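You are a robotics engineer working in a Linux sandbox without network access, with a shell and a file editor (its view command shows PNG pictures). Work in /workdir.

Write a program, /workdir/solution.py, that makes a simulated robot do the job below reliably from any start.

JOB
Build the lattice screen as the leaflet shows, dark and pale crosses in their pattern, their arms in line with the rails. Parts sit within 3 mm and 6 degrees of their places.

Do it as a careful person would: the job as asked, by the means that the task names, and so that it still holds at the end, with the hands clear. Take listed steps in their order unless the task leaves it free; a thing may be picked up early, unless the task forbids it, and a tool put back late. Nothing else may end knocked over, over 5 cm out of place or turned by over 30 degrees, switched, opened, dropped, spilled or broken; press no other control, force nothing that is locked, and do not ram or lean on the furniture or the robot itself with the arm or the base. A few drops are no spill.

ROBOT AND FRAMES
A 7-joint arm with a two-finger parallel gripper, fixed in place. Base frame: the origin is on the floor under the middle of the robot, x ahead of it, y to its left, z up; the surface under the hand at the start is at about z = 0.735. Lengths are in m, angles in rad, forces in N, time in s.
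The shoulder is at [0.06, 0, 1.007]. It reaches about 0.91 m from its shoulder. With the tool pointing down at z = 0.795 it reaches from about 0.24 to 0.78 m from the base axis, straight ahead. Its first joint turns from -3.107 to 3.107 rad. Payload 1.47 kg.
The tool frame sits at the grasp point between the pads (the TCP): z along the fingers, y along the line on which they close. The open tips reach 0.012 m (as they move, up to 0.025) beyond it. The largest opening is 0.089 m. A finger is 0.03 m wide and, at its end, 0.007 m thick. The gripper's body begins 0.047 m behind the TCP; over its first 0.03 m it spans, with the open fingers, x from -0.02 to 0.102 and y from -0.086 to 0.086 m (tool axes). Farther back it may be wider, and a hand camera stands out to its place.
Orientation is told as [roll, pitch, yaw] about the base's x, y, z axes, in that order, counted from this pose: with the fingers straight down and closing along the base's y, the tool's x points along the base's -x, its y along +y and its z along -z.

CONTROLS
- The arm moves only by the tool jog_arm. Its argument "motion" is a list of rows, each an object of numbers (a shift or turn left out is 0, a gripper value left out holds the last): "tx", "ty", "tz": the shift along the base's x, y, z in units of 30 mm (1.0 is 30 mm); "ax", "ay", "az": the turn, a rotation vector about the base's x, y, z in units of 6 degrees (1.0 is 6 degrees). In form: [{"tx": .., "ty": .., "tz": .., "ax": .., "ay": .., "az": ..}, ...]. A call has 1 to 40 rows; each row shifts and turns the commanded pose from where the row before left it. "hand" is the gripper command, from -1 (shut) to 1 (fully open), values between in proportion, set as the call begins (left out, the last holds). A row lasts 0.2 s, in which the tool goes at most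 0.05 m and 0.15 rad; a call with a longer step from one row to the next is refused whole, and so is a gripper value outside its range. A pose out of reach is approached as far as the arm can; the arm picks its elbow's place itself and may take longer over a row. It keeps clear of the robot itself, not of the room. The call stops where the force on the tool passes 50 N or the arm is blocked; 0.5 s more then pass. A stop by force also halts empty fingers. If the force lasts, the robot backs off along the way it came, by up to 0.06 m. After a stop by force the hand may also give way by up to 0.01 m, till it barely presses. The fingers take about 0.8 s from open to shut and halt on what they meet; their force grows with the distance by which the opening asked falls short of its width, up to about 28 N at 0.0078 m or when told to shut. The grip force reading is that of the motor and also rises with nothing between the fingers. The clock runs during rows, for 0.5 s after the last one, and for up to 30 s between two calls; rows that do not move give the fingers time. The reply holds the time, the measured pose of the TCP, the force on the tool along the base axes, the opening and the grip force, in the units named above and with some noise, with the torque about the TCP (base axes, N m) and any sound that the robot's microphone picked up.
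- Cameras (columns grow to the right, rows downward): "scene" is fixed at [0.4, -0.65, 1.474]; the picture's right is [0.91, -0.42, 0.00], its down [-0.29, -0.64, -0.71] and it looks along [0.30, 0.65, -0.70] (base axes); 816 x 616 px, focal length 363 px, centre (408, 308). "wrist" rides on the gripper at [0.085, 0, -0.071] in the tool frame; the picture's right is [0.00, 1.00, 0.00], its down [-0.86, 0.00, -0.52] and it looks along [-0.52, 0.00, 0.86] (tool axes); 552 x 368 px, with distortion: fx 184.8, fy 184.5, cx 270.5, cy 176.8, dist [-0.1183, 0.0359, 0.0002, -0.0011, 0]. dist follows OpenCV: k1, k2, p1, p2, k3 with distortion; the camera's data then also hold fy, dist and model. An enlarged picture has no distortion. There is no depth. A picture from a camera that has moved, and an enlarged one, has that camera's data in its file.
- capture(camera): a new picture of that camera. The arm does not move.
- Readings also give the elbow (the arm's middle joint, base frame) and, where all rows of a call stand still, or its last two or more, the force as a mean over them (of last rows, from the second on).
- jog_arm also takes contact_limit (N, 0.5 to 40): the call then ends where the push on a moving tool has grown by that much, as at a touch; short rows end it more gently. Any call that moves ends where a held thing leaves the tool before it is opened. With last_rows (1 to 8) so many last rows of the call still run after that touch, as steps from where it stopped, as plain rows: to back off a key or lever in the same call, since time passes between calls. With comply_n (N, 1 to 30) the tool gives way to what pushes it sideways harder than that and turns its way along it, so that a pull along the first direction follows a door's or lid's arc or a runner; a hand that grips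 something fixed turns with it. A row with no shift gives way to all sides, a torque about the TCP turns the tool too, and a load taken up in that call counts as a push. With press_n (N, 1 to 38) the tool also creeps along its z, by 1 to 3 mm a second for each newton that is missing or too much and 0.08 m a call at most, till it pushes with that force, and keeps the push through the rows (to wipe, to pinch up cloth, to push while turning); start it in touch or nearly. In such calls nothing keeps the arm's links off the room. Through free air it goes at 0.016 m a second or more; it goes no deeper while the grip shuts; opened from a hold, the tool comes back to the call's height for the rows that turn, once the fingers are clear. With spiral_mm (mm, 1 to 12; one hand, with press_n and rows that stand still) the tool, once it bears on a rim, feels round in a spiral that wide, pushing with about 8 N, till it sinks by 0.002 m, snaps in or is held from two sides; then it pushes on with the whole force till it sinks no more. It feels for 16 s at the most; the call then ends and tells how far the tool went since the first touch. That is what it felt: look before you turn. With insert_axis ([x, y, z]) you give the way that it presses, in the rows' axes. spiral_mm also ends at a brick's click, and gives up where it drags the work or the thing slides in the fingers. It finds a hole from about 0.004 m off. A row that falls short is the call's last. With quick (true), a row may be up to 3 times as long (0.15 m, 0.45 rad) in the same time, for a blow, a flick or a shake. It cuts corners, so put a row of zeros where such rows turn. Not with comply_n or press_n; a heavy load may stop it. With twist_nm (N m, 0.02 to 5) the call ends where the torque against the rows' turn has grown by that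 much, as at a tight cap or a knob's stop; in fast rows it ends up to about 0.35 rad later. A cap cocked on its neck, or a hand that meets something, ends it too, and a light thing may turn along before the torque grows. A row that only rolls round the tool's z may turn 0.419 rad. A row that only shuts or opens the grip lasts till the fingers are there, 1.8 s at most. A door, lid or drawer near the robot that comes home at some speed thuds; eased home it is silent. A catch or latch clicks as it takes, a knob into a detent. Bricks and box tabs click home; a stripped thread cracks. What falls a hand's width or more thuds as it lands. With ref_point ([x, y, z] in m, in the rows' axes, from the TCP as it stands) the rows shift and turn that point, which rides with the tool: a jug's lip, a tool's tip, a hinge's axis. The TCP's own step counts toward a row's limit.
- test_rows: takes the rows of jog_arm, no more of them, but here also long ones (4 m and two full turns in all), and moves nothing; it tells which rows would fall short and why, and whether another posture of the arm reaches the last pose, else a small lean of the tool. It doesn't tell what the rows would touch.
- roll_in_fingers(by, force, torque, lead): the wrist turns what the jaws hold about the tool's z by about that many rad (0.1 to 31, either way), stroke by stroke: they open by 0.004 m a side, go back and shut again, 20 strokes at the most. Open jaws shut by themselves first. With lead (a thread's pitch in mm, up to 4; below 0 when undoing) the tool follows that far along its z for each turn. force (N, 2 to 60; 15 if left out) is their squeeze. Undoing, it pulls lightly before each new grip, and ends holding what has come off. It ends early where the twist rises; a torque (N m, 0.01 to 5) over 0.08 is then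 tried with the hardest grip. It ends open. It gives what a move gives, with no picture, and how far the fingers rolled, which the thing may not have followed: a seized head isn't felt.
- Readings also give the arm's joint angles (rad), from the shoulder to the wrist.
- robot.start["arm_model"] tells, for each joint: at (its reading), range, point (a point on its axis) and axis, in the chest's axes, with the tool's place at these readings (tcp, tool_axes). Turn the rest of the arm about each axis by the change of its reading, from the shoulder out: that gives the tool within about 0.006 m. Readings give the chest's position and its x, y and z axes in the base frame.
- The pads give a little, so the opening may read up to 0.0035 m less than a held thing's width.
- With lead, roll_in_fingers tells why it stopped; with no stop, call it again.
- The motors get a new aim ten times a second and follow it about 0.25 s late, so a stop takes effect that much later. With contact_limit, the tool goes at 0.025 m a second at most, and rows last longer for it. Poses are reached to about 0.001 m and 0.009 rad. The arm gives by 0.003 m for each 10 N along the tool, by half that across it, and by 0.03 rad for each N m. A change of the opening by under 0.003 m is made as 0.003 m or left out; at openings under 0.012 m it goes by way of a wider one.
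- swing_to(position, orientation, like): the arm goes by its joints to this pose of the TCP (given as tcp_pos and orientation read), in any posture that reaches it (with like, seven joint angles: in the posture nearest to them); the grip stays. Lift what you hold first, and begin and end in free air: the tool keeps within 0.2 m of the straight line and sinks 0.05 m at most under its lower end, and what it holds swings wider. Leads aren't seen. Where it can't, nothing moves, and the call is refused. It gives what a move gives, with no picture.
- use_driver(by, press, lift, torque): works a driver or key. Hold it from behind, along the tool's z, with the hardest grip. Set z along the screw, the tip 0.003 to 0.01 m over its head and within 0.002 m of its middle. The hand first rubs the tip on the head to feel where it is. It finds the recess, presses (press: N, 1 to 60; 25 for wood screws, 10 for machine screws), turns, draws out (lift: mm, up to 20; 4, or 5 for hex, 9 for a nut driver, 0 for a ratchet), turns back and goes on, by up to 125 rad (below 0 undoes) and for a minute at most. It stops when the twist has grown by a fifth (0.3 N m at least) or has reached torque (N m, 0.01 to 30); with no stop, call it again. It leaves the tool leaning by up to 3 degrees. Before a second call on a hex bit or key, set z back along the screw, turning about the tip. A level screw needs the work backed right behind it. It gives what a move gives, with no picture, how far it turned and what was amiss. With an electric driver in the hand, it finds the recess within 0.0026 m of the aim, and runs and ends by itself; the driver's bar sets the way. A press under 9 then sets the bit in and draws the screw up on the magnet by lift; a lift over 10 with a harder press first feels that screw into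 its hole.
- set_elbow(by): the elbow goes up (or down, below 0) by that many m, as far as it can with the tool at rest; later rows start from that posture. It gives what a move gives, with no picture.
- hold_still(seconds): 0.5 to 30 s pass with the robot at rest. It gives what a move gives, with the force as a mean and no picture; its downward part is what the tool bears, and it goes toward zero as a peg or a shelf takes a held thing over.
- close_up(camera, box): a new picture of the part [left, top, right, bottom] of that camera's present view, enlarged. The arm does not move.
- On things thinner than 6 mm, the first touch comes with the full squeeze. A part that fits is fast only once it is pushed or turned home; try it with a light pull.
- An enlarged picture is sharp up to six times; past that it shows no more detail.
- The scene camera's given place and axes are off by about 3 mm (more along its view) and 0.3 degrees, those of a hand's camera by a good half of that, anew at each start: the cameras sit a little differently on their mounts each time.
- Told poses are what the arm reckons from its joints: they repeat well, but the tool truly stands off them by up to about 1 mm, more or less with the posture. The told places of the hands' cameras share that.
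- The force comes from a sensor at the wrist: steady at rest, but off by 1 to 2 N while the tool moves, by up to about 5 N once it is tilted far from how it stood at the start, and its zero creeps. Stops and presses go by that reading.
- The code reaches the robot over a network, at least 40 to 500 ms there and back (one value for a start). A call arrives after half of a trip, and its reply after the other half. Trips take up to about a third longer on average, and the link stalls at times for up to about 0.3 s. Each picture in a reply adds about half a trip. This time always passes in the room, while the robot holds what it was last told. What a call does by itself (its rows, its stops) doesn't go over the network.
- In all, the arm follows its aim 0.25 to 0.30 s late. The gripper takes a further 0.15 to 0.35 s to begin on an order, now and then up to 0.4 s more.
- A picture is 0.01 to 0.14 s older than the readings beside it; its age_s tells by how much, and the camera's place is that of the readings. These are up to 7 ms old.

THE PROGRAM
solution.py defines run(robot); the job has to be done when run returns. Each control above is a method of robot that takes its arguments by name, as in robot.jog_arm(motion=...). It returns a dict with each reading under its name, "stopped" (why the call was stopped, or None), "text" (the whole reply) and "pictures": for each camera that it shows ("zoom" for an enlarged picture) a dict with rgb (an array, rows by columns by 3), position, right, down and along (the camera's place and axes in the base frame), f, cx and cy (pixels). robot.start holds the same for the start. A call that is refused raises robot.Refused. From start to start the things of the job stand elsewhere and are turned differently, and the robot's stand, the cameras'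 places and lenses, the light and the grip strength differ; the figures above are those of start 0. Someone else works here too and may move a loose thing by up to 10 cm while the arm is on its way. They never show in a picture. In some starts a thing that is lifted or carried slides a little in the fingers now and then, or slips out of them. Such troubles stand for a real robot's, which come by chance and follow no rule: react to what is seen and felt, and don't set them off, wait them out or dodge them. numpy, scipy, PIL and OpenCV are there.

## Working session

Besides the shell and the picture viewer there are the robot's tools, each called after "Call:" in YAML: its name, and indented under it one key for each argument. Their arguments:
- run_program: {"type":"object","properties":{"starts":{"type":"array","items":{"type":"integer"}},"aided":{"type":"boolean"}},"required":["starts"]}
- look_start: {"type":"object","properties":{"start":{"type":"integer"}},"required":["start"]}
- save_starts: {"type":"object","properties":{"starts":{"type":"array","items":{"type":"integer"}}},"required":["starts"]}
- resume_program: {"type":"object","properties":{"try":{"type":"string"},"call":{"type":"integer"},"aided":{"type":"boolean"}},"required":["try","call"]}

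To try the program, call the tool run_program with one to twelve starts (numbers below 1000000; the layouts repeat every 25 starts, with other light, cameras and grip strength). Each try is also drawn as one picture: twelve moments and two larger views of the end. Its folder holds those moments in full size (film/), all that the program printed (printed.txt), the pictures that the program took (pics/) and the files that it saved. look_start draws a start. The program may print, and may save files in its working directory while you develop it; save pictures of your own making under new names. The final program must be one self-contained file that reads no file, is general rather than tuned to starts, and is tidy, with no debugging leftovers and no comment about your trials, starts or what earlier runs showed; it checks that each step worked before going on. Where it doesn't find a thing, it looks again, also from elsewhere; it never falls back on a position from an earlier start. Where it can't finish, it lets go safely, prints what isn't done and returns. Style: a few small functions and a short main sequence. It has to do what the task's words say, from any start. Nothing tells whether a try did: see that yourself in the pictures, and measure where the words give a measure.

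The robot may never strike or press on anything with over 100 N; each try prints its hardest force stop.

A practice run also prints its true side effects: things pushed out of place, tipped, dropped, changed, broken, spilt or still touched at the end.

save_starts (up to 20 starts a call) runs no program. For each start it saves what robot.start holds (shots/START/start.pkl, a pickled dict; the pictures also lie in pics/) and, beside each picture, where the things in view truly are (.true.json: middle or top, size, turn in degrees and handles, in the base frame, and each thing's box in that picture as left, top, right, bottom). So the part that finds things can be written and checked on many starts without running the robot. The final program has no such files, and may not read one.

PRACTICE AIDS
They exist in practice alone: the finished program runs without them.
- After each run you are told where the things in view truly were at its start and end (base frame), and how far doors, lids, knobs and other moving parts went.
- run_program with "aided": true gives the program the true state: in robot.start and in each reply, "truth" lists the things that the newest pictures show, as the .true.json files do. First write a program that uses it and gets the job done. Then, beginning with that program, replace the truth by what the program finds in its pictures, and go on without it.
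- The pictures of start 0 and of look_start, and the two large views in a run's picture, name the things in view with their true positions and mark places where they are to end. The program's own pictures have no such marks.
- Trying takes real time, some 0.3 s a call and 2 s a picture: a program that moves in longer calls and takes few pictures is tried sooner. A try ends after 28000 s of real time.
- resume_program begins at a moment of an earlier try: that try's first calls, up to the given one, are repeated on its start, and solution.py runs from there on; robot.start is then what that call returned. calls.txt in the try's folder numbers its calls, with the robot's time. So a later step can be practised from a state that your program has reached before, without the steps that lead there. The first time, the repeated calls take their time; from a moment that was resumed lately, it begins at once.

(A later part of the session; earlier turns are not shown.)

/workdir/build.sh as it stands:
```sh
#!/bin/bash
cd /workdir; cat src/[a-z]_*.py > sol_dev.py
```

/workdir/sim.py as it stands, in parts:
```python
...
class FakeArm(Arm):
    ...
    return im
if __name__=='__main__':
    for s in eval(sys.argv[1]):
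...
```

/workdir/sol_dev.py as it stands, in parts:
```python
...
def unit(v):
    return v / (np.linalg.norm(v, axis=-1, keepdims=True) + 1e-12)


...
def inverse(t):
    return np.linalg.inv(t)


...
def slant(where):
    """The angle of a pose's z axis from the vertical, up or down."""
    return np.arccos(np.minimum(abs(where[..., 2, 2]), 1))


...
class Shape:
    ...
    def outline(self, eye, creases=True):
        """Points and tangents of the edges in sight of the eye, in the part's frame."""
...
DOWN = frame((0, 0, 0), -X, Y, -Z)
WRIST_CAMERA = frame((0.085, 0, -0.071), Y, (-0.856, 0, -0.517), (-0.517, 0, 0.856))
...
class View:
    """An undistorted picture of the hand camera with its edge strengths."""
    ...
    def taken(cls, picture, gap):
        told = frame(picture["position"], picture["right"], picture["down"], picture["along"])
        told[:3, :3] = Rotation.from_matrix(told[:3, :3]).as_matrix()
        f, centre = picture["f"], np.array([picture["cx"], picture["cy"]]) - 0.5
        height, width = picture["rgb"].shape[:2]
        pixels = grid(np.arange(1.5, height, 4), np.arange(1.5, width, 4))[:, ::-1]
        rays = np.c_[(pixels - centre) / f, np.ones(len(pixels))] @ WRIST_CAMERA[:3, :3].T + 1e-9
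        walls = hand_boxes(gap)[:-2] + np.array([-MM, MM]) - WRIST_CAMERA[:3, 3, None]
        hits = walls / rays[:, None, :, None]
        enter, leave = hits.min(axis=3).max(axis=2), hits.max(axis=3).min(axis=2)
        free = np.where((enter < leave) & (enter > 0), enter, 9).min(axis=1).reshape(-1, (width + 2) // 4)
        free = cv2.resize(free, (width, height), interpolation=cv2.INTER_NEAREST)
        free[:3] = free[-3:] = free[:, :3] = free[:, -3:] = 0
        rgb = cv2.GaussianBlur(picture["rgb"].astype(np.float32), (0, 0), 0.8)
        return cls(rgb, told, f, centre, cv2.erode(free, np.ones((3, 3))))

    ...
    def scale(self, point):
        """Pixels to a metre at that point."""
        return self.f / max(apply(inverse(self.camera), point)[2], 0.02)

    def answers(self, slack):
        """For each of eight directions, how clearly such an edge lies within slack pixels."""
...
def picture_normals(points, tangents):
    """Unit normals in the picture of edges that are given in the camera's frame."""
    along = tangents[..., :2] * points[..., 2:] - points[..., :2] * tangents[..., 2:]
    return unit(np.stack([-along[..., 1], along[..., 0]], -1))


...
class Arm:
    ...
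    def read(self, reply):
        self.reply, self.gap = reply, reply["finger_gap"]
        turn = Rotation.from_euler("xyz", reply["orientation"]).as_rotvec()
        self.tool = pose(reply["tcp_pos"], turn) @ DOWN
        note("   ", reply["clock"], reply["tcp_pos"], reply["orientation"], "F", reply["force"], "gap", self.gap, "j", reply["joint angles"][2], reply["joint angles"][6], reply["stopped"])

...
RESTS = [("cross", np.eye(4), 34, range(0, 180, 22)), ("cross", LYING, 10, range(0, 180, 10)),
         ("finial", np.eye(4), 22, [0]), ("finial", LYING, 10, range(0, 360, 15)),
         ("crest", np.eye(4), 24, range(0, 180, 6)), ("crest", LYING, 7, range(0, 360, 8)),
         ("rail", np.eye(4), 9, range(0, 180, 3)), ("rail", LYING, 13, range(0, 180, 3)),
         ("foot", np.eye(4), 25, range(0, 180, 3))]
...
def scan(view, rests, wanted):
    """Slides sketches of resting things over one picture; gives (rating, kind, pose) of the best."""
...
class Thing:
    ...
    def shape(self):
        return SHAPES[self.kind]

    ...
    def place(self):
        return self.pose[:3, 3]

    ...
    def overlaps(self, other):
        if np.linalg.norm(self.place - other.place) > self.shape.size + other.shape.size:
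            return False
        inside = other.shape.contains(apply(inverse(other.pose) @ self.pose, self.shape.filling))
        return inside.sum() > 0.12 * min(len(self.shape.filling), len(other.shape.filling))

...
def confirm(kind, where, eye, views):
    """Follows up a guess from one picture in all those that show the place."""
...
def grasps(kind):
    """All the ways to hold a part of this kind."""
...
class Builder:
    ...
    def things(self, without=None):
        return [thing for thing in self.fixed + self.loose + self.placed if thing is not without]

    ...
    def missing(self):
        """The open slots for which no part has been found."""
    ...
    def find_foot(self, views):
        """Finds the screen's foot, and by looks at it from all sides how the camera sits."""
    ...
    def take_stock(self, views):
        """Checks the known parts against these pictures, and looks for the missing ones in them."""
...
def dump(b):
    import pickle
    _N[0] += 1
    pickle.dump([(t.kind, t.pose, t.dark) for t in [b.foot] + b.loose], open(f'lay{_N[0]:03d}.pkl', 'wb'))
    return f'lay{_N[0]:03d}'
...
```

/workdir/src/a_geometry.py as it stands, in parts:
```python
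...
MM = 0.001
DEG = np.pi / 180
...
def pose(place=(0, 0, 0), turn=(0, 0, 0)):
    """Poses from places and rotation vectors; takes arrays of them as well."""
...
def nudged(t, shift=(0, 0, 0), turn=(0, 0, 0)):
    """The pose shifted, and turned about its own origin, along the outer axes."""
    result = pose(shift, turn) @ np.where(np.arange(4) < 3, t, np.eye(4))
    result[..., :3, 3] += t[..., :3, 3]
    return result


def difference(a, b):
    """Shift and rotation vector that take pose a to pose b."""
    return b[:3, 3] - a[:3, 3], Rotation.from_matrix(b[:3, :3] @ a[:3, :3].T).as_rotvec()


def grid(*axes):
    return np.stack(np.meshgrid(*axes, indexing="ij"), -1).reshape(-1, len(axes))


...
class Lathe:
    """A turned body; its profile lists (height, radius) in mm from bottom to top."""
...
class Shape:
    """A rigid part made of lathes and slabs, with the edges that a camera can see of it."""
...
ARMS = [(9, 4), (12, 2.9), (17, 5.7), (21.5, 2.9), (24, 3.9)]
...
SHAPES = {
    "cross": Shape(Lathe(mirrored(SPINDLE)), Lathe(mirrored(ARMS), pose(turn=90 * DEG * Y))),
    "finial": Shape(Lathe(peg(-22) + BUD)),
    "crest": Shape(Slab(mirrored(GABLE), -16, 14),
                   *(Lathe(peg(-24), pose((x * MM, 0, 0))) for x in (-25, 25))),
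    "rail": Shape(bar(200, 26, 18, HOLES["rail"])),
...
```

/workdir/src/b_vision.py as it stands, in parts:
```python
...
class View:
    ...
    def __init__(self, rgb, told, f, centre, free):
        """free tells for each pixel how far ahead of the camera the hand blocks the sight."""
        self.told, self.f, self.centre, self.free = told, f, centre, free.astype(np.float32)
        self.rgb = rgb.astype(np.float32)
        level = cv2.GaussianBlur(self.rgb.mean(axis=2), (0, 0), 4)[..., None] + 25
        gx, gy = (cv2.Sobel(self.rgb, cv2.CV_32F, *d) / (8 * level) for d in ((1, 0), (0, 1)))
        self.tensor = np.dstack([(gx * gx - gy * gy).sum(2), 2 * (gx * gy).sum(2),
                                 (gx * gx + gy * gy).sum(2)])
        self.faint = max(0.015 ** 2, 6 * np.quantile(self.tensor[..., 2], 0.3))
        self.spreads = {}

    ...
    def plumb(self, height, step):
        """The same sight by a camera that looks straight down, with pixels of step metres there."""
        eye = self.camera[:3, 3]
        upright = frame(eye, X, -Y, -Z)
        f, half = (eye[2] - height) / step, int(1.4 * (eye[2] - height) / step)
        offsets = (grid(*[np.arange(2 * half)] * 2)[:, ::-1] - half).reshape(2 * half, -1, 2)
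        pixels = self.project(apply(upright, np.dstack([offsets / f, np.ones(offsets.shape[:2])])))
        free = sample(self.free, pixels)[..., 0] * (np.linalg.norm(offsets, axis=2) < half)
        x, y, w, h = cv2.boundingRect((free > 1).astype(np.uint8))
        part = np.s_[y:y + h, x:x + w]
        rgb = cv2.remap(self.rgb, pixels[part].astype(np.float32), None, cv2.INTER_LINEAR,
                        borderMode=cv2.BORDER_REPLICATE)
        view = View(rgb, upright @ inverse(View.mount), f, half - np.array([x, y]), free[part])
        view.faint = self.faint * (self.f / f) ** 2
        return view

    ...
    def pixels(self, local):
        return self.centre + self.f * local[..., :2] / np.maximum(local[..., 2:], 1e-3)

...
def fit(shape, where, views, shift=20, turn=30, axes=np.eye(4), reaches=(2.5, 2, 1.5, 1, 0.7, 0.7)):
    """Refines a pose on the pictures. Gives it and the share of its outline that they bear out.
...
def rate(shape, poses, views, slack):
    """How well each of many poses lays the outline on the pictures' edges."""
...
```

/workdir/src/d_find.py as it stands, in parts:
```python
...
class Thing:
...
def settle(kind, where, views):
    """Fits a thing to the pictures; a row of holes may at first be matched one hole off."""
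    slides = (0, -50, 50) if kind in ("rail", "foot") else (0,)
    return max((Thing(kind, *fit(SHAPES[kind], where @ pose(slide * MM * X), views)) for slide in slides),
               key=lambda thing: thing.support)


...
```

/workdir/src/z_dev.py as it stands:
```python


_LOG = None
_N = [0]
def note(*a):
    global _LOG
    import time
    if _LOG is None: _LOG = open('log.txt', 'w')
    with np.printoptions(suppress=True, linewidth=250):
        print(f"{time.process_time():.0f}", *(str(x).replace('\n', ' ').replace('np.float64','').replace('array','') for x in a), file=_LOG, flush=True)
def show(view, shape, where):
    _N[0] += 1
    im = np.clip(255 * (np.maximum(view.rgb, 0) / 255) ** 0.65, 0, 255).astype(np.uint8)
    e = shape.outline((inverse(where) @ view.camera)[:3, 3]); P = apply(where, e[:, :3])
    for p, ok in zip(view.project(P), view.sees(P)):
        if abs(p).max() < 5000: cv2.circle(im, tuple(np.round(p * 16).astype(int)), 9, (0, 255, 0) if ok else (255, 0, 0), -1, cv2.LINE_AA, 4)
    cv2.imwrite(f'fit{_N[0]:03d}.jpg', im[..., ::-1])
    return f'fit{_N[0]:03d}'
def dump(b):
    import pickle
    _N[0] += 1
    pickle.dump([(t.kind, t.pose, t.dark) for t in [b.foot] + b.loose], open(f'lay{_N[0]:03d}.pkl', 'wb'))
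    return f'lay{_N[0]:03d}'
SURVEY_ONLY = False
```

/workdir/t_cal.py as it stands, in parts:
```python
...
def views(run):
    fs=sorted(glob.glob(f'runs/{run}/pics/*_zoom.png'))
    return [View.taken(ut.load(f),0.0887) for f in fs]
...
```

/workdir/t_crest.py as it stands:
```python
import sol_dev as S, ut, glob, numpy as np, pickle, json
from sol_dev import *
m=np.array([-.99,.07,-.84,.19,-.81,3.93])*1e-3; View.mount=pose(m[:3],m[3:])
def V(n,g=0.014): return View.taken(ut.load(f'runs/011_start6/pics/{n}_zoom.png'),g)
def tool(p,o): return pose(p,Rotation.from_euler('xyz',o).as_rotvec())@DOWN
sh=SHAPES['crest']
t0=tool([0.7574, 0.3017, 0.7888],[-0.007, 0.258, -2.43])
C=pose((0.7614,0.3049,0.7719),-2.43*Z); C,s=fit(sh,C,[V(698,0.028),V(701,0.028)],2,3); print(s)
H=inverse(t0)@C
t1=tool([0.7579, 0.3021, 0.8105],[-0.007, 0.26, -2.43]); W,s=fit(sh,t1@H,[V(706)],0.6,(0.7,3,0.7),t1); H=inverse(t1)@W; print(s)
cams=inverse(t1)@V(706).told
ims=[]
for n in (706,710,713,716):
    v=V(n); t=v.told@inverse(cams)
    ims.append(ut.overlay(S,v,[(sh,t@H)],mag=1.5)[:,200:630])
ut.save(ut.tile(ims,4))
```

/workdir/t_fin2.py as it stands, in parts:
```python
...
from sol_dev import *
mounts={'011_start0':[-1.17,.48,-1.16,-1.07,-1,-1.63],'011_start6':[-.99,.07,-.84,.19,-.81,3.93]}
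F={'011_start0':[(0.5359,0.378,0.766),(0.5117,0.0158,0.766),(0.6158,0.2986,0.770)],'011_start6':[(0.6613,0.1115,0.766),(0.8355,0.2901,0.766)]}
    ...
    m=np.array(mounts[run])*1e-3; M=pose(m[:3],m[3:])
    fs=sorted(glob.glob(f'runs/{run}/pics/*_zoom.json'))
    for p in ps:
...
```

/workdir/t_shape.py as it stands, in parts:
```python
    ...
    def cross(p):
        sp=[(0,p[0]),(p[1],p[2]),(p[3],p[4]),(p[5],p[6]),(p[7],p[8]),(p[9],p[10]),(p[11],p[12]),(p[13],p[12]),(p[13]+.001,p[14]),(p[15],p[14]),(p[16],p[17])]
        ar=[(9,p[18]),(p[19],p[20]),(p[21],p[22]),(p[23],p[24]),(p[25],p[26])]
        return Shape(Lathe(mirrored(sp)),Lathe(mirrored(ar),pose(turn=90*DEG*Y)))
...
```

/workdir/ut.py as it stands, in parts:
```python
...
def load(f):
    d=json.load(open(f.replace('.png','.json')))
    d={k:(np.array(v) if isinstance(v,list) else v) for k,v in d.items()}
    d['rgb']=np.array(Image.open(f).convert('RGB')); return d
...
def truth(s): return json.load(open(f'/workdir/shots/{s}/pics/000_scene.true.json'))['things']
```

```bash
cd /workdir
python - <<'EOF'
def sub(p,a,b):
    s=open(p).read(); assert s.count(a)==1,(p,a,s.count(a)); open(p,'w').write(s.replace(a,b))
g='src/a_geometry.py'
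sub(g,'''def grid(*axes):''','''def between(a, b, pace, turning):
    """Evenly spaced poses that lead from a to b, at most pace metres and turning radians apart."""
    shift, turn = difference(a, b)
    count = int(max(np.linalg.norm(shift) / pace, np.linalg.norm(turn) / turning)) + 1
    shares = np.arange(1, count + 1)[:, None] / count
    return list(nudged(a, shares * shift, shares * turn))


def gap_between(a, b):
    """Distance and angle between two poses."""
    return np.linalg.norm(difference(a, b), axis=1)


def grid(*axes):''')
sub(g,'''    "finial": Shape(''','''    "arms": Shape(*(Lathe(ARMS, pose(turn=side * 90 * DEG * Y)) for side in (-1, 1))),
    "finial": Shape(''')
v='src/b_vision.py'
s=open(v).read()
s+='''

def match(kind, where, views, *doubts):
    """Fits a thing to the pictures, as fit does; a cross's arms are sought all round its spindle."""
    best = fit(SHAPES[kind], where, views, *doubts)
    if kind == "cross":
        angles = np.arange(-90, 90, 3) * DEG
        spins = best[0] @ pose(turn=np.outer(angles, Z))
        spin = rate(SHAPES["arms"], spins, views, MM).argmax()
        if abs(angles[spin]) > 2 * DEG:
            best = max(best, fit(SHAPES[kind], spins[spin], views, *doubts), key=lambda result: result[1])
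    return best
'''
open(v,'w').write(s)
sub('src/d_find.py','''Thing(kind, *fit(SHAPES[kind], where @ pose(slide * MM * X), views)) for slide in slides),''','''Thing(kind, *match(kind, where @ pose(slide * MM * X), views)) for slide in slides),''')
EOF
./build.sh; grep -n -E "PICK|refine|MISHAP|found cross" runs/011_start8/log.txt | cut -c1-150 | awk '/found/ || /MISHAP/ || /refine cross 0\.[0-5]/' | head -40; grep -n -B8 -m1 MISHAP runs/011_start8/log.txt | cut -c1-170
```

```text
56:50 found cross True [0.2199 0.3707 0.7781] 0.43 0 48
57:50 found cross False [0.2838 0.3483 0.7786] 0.4 0 173
60:50 found cross False [0.4997 0.1775 0.7784] 0.38 0 190
62:50 found cross False [0.435  0.2194 0.758 ] 0.37 75 188
63:50 found cross False [0.1448 0.4017 0.7779] 0.37 1 173
64:50 found cross True [0.146  0.4808 0.7777] 0.36 1 52
66:50 found cross True [-0.1166  0.7415  0.7449] 0.36 89 54
67:50 found cross True [0.1202 0.6165 0.7787] 0.35 0 32
68:50 found cross True [-0.069   0.6079  0.7787] 0.34 0 38
69:50 found cross True [0.075  0.6448 0.7786] 0.34 1 36
70:50 found cross False [0.3873 0.1497 0.7782] 0.33 0 155
72:50 found cross False [0.2994 0.2433 0.7779] 0.31 1 168
253:64 refine cross 0.52 [0.2 0.3 0.1] [-0.1 -0.2 -0.1] fit040
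255:64 refine cross 0.45 [-0.   0.3  0.1] [ 0.1 -0.1  0.1] fit041
257:64 refine cross 0.48 [-0.2 -0.  -0.1] [-0.1  0.1  0.1] fit042
259:64 refine cross 0.49 [-0.   0.1  0. ] [-0.  -0.5  0.1] fit043
405:75 refine cross 0.53 [-0.2 -0.1  0. ] [ 0.1 -0.4  0.1] fit074
407:75 refine cross 0.51 [-0.2  0.1  0.2] [0.2 0.  0.1] fit075
409:75 refine cross 0.49 [-0.4  0.3  0.5] [-0.2 -0.4  0.1] fit076
411:75 refine cross 0.43 [-0.5  0.1 -0.1] [-0.2  0.1  0.2] fit077
490:83 refine cross 0.55 [0.2 0.  0.2] [-0.6  0.1 -0.5] fit094
493:83 MISHAP the fingers met something at the cross
485-83 MISFIT dark cross 1.3 0.3 [0.241  0.567  0.9436]
486-83 PICK cross False [0.2994 0.2433 0.778 ] firm True cost -0.33 0.020300000000000002 0.034 slant 1
487-83     597.0 [0.2407, 0.5674, 1.0053] [-0.003, -0.019, -0.785] F [0.4, 0.3, 0.3] gap 0.034 j 0.304 -1.005 None
488-83     604.8 [0.2996, 0.2436, 0.8487] [-0.015, 0.001, 2.814] F [0.3, 0.3, 0.3] gap 0.034 j -0.058 1.126 None
489-83     605.6 [0.2996, 0.2437, 0.8488] [-0.015, 0.001, 2.814] F [0.2, 0.4, 0.3] gap 0.034 j -0.058 1.126 None
490-83 refine cross 0.55 [0.2 0.  0.2] [-0.6  0.1 -0.5] fit094
491-83     606.6 [0.3, 0.2448, 0.8286] [-0.007, 0.003, 2.804] F [0.3, 0.3, 0.4] gap 0.034 j -0.049 1.143 None
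492-83     608.7 [0.3013, 0.2445, 0.805] [-0.007, 0.005, 2.804] F [0.6, -0.5, 1.9] gap 0.034 j -0.045 1.14 stopped in row 8: the force on the tool changed by as much as w
493:83 MISHAP the fingers met something at the cross
```

```bash
cd /workdir; ls runs/011_start8 | grep -v fit; cat > t_replay.py <<'EOF'
"""Replays the first survey of a run from its stored pictures."""
import sys, glob, pickle, time, resource, numpy as np
import sol_dev as S, ut
from sol_dev import *
import sim
def replay(run):
    s=int(run.split('start')[1]); fs=sorted(glob.glob(f'runs/{run}/pics/*_zoom.png'),key=lambda f:int(f.split('/')[-1].split('_')[0]))
    start=pickle.load(open(f'shots/0/start.pkl','rb')); A=S.Arm; S.Arm=lambda r:sim.FakeArm(start); b=Builder(None); S.Arm=A
    View.mount=np.eye(4)
    V=[View.taken(ut.load(f),0.0887) for f in fs[:36]]
    b.look_at=lambda *a:V[28:36]
    views=V[:28]; views+=b.find_foot(views); b.take_stock(views)
    return b,views
if __name__=='__main__':
    for run in sys.argv[1:]:
        t=time.time(); b,_=replay(run); s=int(run.split('start')[1])
        print(run,round(time.time()-t),'s',resource.getrusage(0).ru_maxrss//1000,'MB',[str(x) for x in b.missing()])
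        tr=ut.truth(s%25)
        for th in b.loose:
            o=min(tr,key=lambda t:np.linalg.norm(th.place-t['centre']))
            yaw=np.degrees(np.arctan2(th.pose[1,0],th.pose[0,0]))
            print(th.kind,th.dark,th.place.round(3),round(th.support,2),'slant',round(slant(th.pose)/DEG),'yaw',round(yaw%180),'|',o['name'][:12],round(np.linalg.norm(th.place-o['centre'])*1000,1),o.get('turn_deg',o.get('turn')))
EOF
python t_replay.py 011_start8
```

```text
calls.txt
film
film.png
lay001.pkl
lay096.pkl
log.txt
pics
printed.txt
solution.py
011_start8 46 s 564 MB []
cross True [0.146 0.481 0.778] 0.44 slant 0 yaw 59 | dark turned  0.7 None
cross True [0.22  0.371 0.778] 0.43 slant 0 yaw 70 | dark turned  0.7 None
cross False [0.284 0.348 0.778] 0.4 slant 0 yaw 39 | pale turned  1.5 None
cross False [0.299 0.243 0.778] 0.39 slant 0 yaw 118 | pale turned  0.4 None
cross True [-0.116  0.741  0.746] 0.38 slant 89 yaw 39 | dark turned  0.9 None
crest False [0.403 0.534 0.768] 0.73 slant 0 yaw 124 | arched crest 1.0 None
rail False [0.186 0.776 0.754] 0.84 slant 2 yaw 134 | lattice rail 0.8 None
cross False [0.5   0.178 0.778] 0.38 slant 0 yaw 93 | pale turned  0.9 None
cross False [0.435 0.219 0.758] 0.37 slant 75 yaw 93 | pale turned  0.6 None
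finial False [0.282 0.678 0.766] 0.48 slant 1 yaw 24 | lattice rail 138.1 None
cross False [0.145 0.402 0.778] 0.36 slant 1 yaw 17 | pale turned  0.7 None
rail False [0.483 0.327 0.754] 0.8 slant 2 yaw 135 | lattice rail 1.0 None
finial False [0.691 0.312 0.745] 0.47 slant 87 yaw 35 | lattice rail 210.1 None
cross True [0.12  0.617 0.778] 0.35 slant 0 yaw 47 | dark turned  0.9 None
cross False [0.387 0.15  0.778] 0.35 slant 1 yaw 134 | pale turned  0.8 None
cross True [-0.069  0.608  0.778] 0.34 slant 0 yaw 85 | dark turned  0.9 None
cross True [0.075 0.645 0.778] 0.34 slant 1 yaw 171 | dark turned  1.3 None
rail False [-0.012  0.765  0.757] 0.59 slant 3 yaw 174 | lattice rail 4.1 None
```

```bash
cd /workdir; python - <<'EOF'
def sub(p,a,b):
    s=open(p).read(); assert s.count(a)==1,(p,a,s.count(a)); open(p,'w').write(s.replace(a,b))
v='src/b_vision.py'
sub(v,'''        self.rgb = rgb.astype(np.float32)
        level = cv2.GaussianBlur(self.rgb.mean(axis=2), (0, 0), 4)[..., None] + 25
        gx, gy = (cv2.Sobel(self.rgb, cv2.CV_32F, *d) / (8 * level) for d in ((1, 0), (0, 1)))
''','''        self.rgb = np.round(rgb).astype(np.uint8)
        level = cv2.GaussianBlur(rgb.mean(axis=2), (0, 0), 4)[..., None] + 25
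        gx, gy = (cv2.Sobel(rgb, cv2.CV_32F, *d) / (8 * level) for d in ((1, 0), (0, 1)))
''')
sub(v,'''cv2.remap(self.rgb, pixels[part]''','''cv2.remap(np.float32(self.rgb), pixels[part]''')
sub('src/z_dev.py','np.maximum(view.rgb, 0) / 255','view.rgb / 255')
import ut; print(ut.truth(8)[0])
EOF
./build.sh; sed -i "s/o.get('turn_deg',o.get('turn'))/[v for k,v in o.items() if 'turn' in k or 'yaw' in k]/" t_replay.py; (OMP_NUM_THREADS=1 python t_replay.py 011_start8 > a.txt &  OMP_NUM_THREADS=1 python t_replay.py 011_start6 > b.txt; wait); cat a.txt b.txt
```

```text
{'name': 'dark turned cross', 'centre': [0.121, 0.616, 0.778], 'size': [0.048, 0.02, 0.068], 'yaw': 47.0, 'tilt': 0, 'foot_top_z': [0.744, 0.812], 'box': [374, 229, 387, 248]}
011_start8 50 s 489 MB ['finial']
cross True [0.146 0.481 0.778] 0.44 slant 0 yaw 59 | dark turned  0.7 [-121.0]
cross True [0.22  0.371 0.778] 0.43 slant 0 yaw 70 | dark turned  0.7 [70.0]
cross False [0.284 0.348 0.778] 0.4 slant 0 yaw 39 | pale turned  1.5 [39.0]
cross False [0.299 0.243 0.778] 0.39 slant 0 yaw 118 | pale turned  0.4 [-61.0]
cross True [-0.116  0.741  0.746] 0.38 slant 89 yaw 39 | dark turned  0.9 [39.0]
crest False [0.403 0.534 0.768] 0.73 slant 0 yaw 124 | arched crest 1.0 [124.0]
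rail False [0.186 0.776 0.754] 0.84 slant 2 yaw 134 | lattice rail 0.8 [-46.0]
cross False [0.5   0.178 0.778] 0.38 slant 0 yaw 93 | pale turned  0.9 [-88.0]
cross False [0.435 0.219 0.758] 0.37 slant 75 yaw 93 | pale turned  0.6 [93.0]
finial False [0.282 0.678 0.766] 0.48 slant 1 yaw 24 | lattice rail 138.1 [-46.0]
cross False [0.145 0.402 0.778] 0.36 slant 1 yaw 17 | pale turned  0.7 [-163.0]
rail False [0.483 0.327 0.754] 0.8 slant 2 yaw 135 | lattice rail 1.0 [-45.0]
cross True [0.12  0.617 0.778] 0.35 slant 0 yaw 47 | dark turned  0.9 [47.0]
cross False [0.387 0.15  0.778] 0.35 slant 1 yaw 134 | pale turned  0.8 [-46.0]
cross True [-0.069  0.608  0.778] 0.34 slant 0 yaw 85 | dark turned  0.9 [-96.0]
cross True [0.075 0.645 0.778] 0.34 slant 1 yaw 171 | dark turned  1.3 [-9.0]
rail False [-0.012  0.765  0.757] 0.59 slant 3 yaw 174 | lattice rail 4.1 [-8.0]
011_start6 48 s 476 MB []
cross True [0.515 0.309 0.778] 0.62 slant 0 yaw 18 | dark turned  0.5 [18.0]
cross True [0.437 0.394 0.778] 0.6 slant 0 yaw 25 | dark turned  0.7 [-154.0]
cross True [0.456 0.345 0.778] 0.57 slant 0 yaw 30 | dark turned  0.7 [-150.0]
cross False [0.639 0.258 0.761] 0.55 slant 68 yaw 144 | pale turned  0.8 [-36.0]
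cross True [0.194 0.465 0.778] 0.53 slant 0 yaw 121 | dark turned  0.7 [-59.0]
cross True [0.156 0.656 0.769] 0.52 slant 0 yaw 19 | dark turned  0.4 [-161.0]
cross False [0.355 0.384 0.778] 0.52 slant 0 yaw 98 | pale turned  0.8 [98.0]
cross False [0.715 0.17  0.778] 0.52 slant 0 yaw 142 | pale turned  0.7 [142.0]
cross False [0.462 0.244 0.778] 0.51 slant 0 yaw 167 | pale turned  0.9 [167.0]
finial False [0.835 0.29  0.766] 0.65 slant 0 yaw 177 | arched crest 76.2 [-139.0]
cross False [0.576 0.191 0.778] 0.49 slant 0 yaw 120 | pale turned  0.8 [-60.0]
cross True [0.283 0.406 0.778] 0.49 slant 0 yaw 41 | dark turned  0.5 [41.0]
finial False [0.661 0.112 0.766] 0.59 slant 1 yaw 172 | pale turned  81.0 [142.0]
cross False [0.362 0.306 0.778] 0.44 slant 0 yaw 150 | pale turned  0.3 [149.0]
rail False [0.32  0.631 0.753] 0.92 slant 1 yaw 135 | lattice rail 0.6 [-45.0]
crest False [0.761 0.305 0.772] 0.76 slant 0 yaw 41 | arched crest 0.5 [-139.0]
rail False [0.358 0.761 0.753] 0.87 slant 0 yaw 120 | lattice rail 0.2 [-60.0]
rail False [0.694 0.256 0.753] 0.87 slant 0 yaw 135 | lattice rail 0.5 [-45.0]
```

```bash
cd /workdir; cat > t_r2.py <<'EOF'
from t_replay import *
b,views=replay('011_start8')
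rests=[r for r in RESTS if r[0]=='finial']
t=time.time(); G=sorted((g for v in views for g in scan(v,rests,b.in_range)),key=lambda g:-g[0]); print(time.time()-t,len(G))
k=0
for i,(r,kind,w,eye) in enumerate(G[:600]):
    free=not any(Thing(kind,w).overlaps(o) for o in b.things()); k+=free
    if np.linalg.norm(w[:2,3]-(0.691,0.312))<0.015: th=confirm(kind,w,eye,views); print(i,k,round(r,3),round(slant(w)/DEG),round(th.support,2),th.place.round(3))
print(time.time()-t)
EOF
python t_r2.py
```

```text
4.636725902557373 3750
42 20 0.277 90 0.47 [0.691 0.312 0.744]
43 21 0.276 90 0.47 [0.691 0.312 0.744]
69 32 0.26 90 0.47 [0.691 0.313 0.744]
171 81 0.232 90 0.47 [0.691 0.312 0.744]
217 104 0.225 90 0.19 [0.697 0.306 0.738]
343 161 0.21 90 0.26 [0.694 0.307 0.745]
4.965581655502319
```

```bash
cd /workdir; cat >> t_crest.py <<'EOF'
trials = grid(np.arange(-12, 13, 3) * MM, np.arange(-9, 25, 3) * MM, np.arange(-30, 31, 3) * DEG)
slides = pose(trials[:, :1] * X + trials[:, 1:2] * Z, trials[:, 2:] * Y)
middle = pose(H[:3, 3] * (1, 0, 1))
for n in (706,710,713,716,723):
    v=V(n); t=v.told@inverse(cams); poses = t @ middle @ slides @ inverse(middle) @ H
    r=rate(sh,poses,[v],1.5*MM); out=[]
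    for i in np.argsort(-r)[:6]:
        W,s=fit(sh,poses[i],[v],(5,1,5),(0.7,3,0.7),t,(3, 2.5, 2, 1.5, 1, 1, 0.7, 0.7)); d=difference(H,inverse(t)@W)
        out.append(f'{r[i]:.2f} {s:.2f} ({d[0][0]/MM:.1f} {d[0][2]/MM:.1f} {d[1][1]/DEG:.0f})')
    print(n,' | '.join(out))
EOF
python t_crest.py
```

```text
0.9042230528152395
0.6304666410264133
706 0.40 0.23 (-8.5 22.4 23) | 0.39 0.34 (-6.9 19.1 26) | 0.39 0.32 (-5.5 14.6 3) | 0.38 0.39 (-1.2 5.7 0) | 0.38 0.46 (-4.5 14.2 29) | 0.38 0.46 (-4.6 14.3 29)
710 0.34 0.17 (-8.1 21.5 6) | 0.33 0.31 (1.3 20.7 -27) | 0.32 0.22 (-7.0 17.3 9) | 0.32 0.21 (-7.1 18.4 6) | 0.32 0.31 (-3.8 14.8 9) | 0.32 0.24 (-5.1 18.0 6)
713 0.30 0.35 (1.7 19.4 -27) | 0.29 0.29 (-7.1 19.2 9) | 0.29 0.40 (3.9 13.9 -27) | 0.29 0.44 (-10.2 8.7 6) | 0.29 0.36 (4.5 16.7 -30) | 0.28 0.40 (5.2 14.5 -30)
716 0.33 0.47 (-5.5 13.3 10) | 0.32 0.26 (-7.5 20.3 6) | 0.32 0.36 (-4.5 16.5 7) | 0.32 0.39 (-4.1 14.9 3) | 0.32 0.46 (-3.7 9.4 5) | 0.32 0.41 (2.2 17.7 -27)
723 0.33 0.25 (-5.6 16.4 6) | 0.33 0.26 (-6.8 18.8 6) | 0.32 0.24 (-7.6 21.2 6) | 0.32 0.42 (-5.4 13.4 10) | 0.32 0.34 (2.8 17.7 -27) | 0.32 0.44 (-0.2 5.0 -3)
```

```bash
cd /workdir; cat > t_held_set.py <<'EOF'
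"""Collects in-hand pictures with their fitted poses."""
import sol_dev as S, ut, glob, numpy as np, pickle, json, re
from sol_dev import *
mounts={'011_start0':[-1.17,.48,-1.16,-1.07,-1,-1.63],'011_start6':[-.99,.07,-.84,.19,-.81,3.93],'011_start8':[-1.09,-1.76,.76,2.95,.21,1.23]}
out=[]
for run,m in mounts.items():
    m=np.array(m)*1e-3; M=pose(m[:3],m[3:])
    J={f:json.load(open(f)) for f in glob.glob(f'runs/{run}/pics/*_zoom.json')}
    last=None; n={}
    for line in open(f'runs/{run}/log.txt'):
        r=re.match(r'\d+     [\d.]+ (\[.*?\]) (\[.*?\]) F \[.*?\] gap ([\d.]+)',line)
        if r: last=(pose(eval(r[1]),Rotation.from_euler('xyz',eval(r[2])).as_rotvec())@DOWN,float(r[3]))
        r=re.match(r'\d+ held (\w+) ([\d.]+)',line)
        if r and float(r[2])>0.55 and n.get(r[1],0)<4:
            t,gap=last; cam=(t@WRIST_CAMERA)[:3,3]; f=min(J,key=lambda f:np.linalg.norm(J[f]['position']-cam)+0.01*np.linalg.norm(J[f]['right']-t[:3,1]))
            v=View.taken(ut.load(f.replace('.json','.png')),gap); v.told=v.told@M; kind=r[1]
            c=[t@inverse(g.hold) for g in grasps(kind) if g.firm and abs((t@inverse(g.hold))[2,2])>0.99 and abs(g.width-gap)<0.002][:6]
            if not c: continue
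            W,s=max((match(kind,w,[v],1,3,t) for w in c),key=lambda x:x[1])
            if s>float(r[2])-0.04: out.append((kind,v,t,inverse(t)@W,s)); n[kind]=n.get(kind,0)+1; print(run,kind,f[-13:-10],round(s,2),r[2])
pickle.dump(out,open('held.pkl','wb'))
EOF
python t_held_set.py | awk '{printf "%s:%s:%s ", $2,$3,$4} END{print ""}'
cat > t_held.py <<'EOF'
import sol_dev as S, ut, numpy as np, pickle, time, sys
from sol_dev import *
data=pickle.load(open('held.pkl','rb'))
def balanced(shape,poses,view,slack,prior,power):
    edges=shape.outline((inverse(prior)@view.camera)[:3,3]).astype(np.float32)
    edges=edges[::max(1,len(edges)//150)]
    local=(inverse(view.camera)@poses).astype(np.float32); turns,places=local[:,:3,:3],local[:,None,:3,3]
    points=edges[:,:3]@turns.transpose(0,2,1)+places
    normals=picture_normals(points,edges[:,3:]@turns.transpose(0,2,1))
    directions=np.round(np.arctan2(normals[...,1],normals[...,0])*8/np.pi).astype(int)%8
    x,y=np.clip(np.round(view.pixels(points)).astype(int),0,np.array(view.free.shape[::-1])-1).transpose(2,0,1)
    a=view.answers(slack*view.scale(prior[:3,3]))[directions,y,x]
    w=0.1+abs(normals[...,1])**power
    return (a*w).sum(1)/w.sum(1)/100
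rng=np.random.default_rng(1); res={}
for kind,v,t,H,s0 in data:
    sh=SHAPES[kind]
    for k in range(4):
        down=unit((t[2,:3]*-1)*(1,0,1)); mid=pose(H[:3,3]*(1,0,1))
        P=mid@pose(-down*rng.uniform(2,14)*MM+X*rng.normal()*MM,rng.uniform(-12,12)*DEG*Y)@inverse(mid)@H
        trials=grid(np.arange(-4,5,2)*MM,np.arange(-6,23,2)*MM,np.arange(-20,21,2)*DEG); mid=pose(P[:3,3]*(1,0,1))
        poses=t@mid@pose(trials[:,:1]*np.cross(Y,down)+trials[:,1:2]*down,trials[:,2:]*Y)@inverse(mid)@P
        for name,f in (('plain',lambda:rate(sh,poses,[v],1.5*MM)),('plain1',lambda:rate(sh,poses,[v],0.8*MM)),('bal1',lambda:balanced(sh,poses,v,1*MM,t@P,2)),('bal.6',lambda:balanced(sh,poses,v,0.6*MM,t@P,2))):
            t0=time.time(); r=f(); turn=(0.7,3,0.7) if kind in('rail','crest') else 3
            W,s=max((fit(sh,poses[i],[v],(3,1,3),turn,t,(2,1.5,1,1,.7,.7)) for i in np.argsort(-r)[:3]),key=lambda x:x[1])
            d,a=gap_between(t@H,W) if kind!='finial' else (np.linalg.norm((t@H-W)[:3,3]),np.arccos(min(1,(t@H)[:3,2]@W[:3,2])))
            res.setdefault((kind,name),[]).append((d/MM,a/DEG,time.time()-t0))
for k,x in sorted(res.items()): x=np.array(x); print(k,len(x),'bad',((x[:,0]>2)|(x[:,1]>3)).sum(),'median',np.median(x,axis=0).round(2))
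EOF
python t_held.py
```

```text
finial:108:0.83 finial:112:0.72 crest:130:0.7 crest:134:0.68 cross:152:0.76 cross:155:0.68 cross:173:0.72 cross:177:0.58 rail:244:0.95 rail:247:0.87 crest:426:0.65 crest:426:0.64 rail:485:0.94 rail:488:0.78 finial:641:0.84 finial:644:0.78 cross:110:0.76 cross:114:0.67 cross:122:0.67 cross:130:0.64 rail:226:0.79 rail:229:0.87 rail:513:0.9 rail:516:0.89 crest:706:0.62 finial:761:0.85 finial:764:0.79 finial:781:0.78 crest:111:0.68 crest:114:0.63 finial:132:0.84 finial:137:0.7 cross:155:0.76 cross:158:0.59 cross:166:0.57 cross:174:0.56 rail:262:0.79 rail:265:0.77 rail:273:0.77 rail:398:0.81 
('crest', 'bal.6') 28 bad 12 median [0.77 0.2  0.04]
('crest', 'bal1') 28 bad 11 median [0.62 0.06 0.04]
('crest', 'plain') 28 bad 20 median [3.09 3.84 0.04]
('crest', 'plain1') 28 bad 19 median [3.22 3.82 0.04]
('cross', 'bal.6') 48 bad 0 median [0.12 0.15 0.08]
('cross', 'bal1') 48 bad 0 median [0.12 0.13 0.08]
('cross', 'plain') 48 bad 0 median [0.13 0.11 0.07]
('cross', 'plain1') 48 bad 0 median [0.11 0.11 0.07]
('finial', 'bal.6') 36 bad 7 median [0.65 0.43 0.05]
('finial', 'bal1') 36 bad 7 median [0.74 0.47 0.05]
('finial', 'plain') 36 bad 6 median [0.77 0.53 0.04]
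('finial', 'plain1') 36 bad 4 median [0.62 0.47 0.04]
('rail', 'bal.6') 48 bad 0 median [0.06 0.02 0.05]
('rail', 'bal1') 48 bad 0 median [0.07 0.02 0.04]
('rail', 'plain') 48 bad 0 median [0.07 0.03 0.03]
('rail', 'plain1') 48 bad 0 median [0.07 0.02 0.03]
```

```bash
cd /workdir; cat > t_held2.py <<'EOF'
import sol_dev as S, ut, numpy as np, pickle, time, sys
from sol_dev import *
data=pickle.load(open('held.pkl','rb'))
rng=np.random.default_rng(1); res={}
for kind,v,t,H,s0 in data:
    sh=SHAPES[kind]
    if kind not in sys.argv[1]: continue
    for k in range(4):
        down=unit((t[2,:3]*-1)*(1,0,1)); mid=pose(H[:3,3]*(1,0,1))
        P=mid@pose(-down*rng.uniform(2,14)*MM+X*rng.normal()*MM,rng.uniform(-12,12)*DEG*Y)@inverse(mid)@H
        mid=pose(P[:3,3]*(1,0,1)); turn=(0.7,3,0.7) if kind in('rail','crest') else 3
        def P_(trials): return t@mid@pose(trials[:,:1]*down,trials[:,1:]*Y)@inverse(mid)@P
        for name,tr,doubt,re in (('g4x5',grid(np.arange(0,21,4)*MM,np.arange(-15,16,5)*DEG),(1,1,3),(3,2,1.5,1,.7,.7)),('g3x4',grid(np.arange(-3,21,3)*MM,np.arange(-16,17,4)*DEG),(1,1,2),(2.5,2,1.5,1,.7,.7))):
            t0=time.time(); fits=[fit(sh,p,[v],doubt,turn,t,re) for p in P_(tr)]
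            W,s=max(fits,key=lambda x:x[1])
            d,a=gap_between(t@H,W) if kind!='finial' else (np.linalg.norm((t@H-W)[:3,3]),np.arccos(min(1,(t@H)[:3,2]@W[:3,2])))
            res.setdefault((kind,name),[]).append((d/MM,a/DEG,time.time()-t0))
            if (d>2*MM or a>3*DEG) and name=='g3x4': print(kind,round(s0,2),round(s,2),(difference(H,inverse(t)@W)[0]/MM).round(1),round(a/DEG))
for k,x in sorted(res.items()): x=np.array(x); print(k,len(x),'bad',((x[:,0]>2)|(x[:,1]>3)).sum(),'median',np.median(x,axis=0).round(2))
EOF
(OMP_NUM_THREADS=1 python t_held2.py crest,rail > a.txt &  OMP_NUM_THREADS=1 python t_held2.py finial,cross > b.txt; wait); cat a.txt b.txt
```

```text
crest 0.64 0.66 [-0.1  0.  -0.9] 3
rail 0.87 0.65 [ 2.3  0.  -0.3] 1
crest 0.63 0.62 [-0.2  0.   1.1] 3
rail 0.79 0.63 [ 2.8  0.  -1. ] 0
rail 0.77 0.63 [ 2.1 -0.  -0.6] 0
rail 0.77 0.65 [ 2.1 -0.  -0.6] 0
('crest', 'g3x4') 28 bad 2 median [0.32 0.11 0.54]
('crest', 'g4x5') 28 bad 1 median [0.16 0.1  0.32]
('rail', 'g3x4') 48 bad 4 median [0.09 0.03 0.49]
('rail', 'g4x5') 48 bad 3 median [0.07 0.03 0.29]
finial 0.78 0.73 [-1.8 -0.   2. ] 1
finial 0.7 0.73 [-1.6 -0.   1.8] 2
finial 0.7 0.64 [ 1.5  0.1 -1.7] 2
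('cross', 'g3x4') 48 bad 0 median [0.17 0.14 1.35]
('cross', 'g4x5') 48 bad 0 median [0.16 0.21 0.79]
('finial', 'g3x4') 36 bad 3 median [0.51 0.37 0.54]
('finial', 'g4x5') 36 bad 2 median [0.48 0.44 0.32]
```

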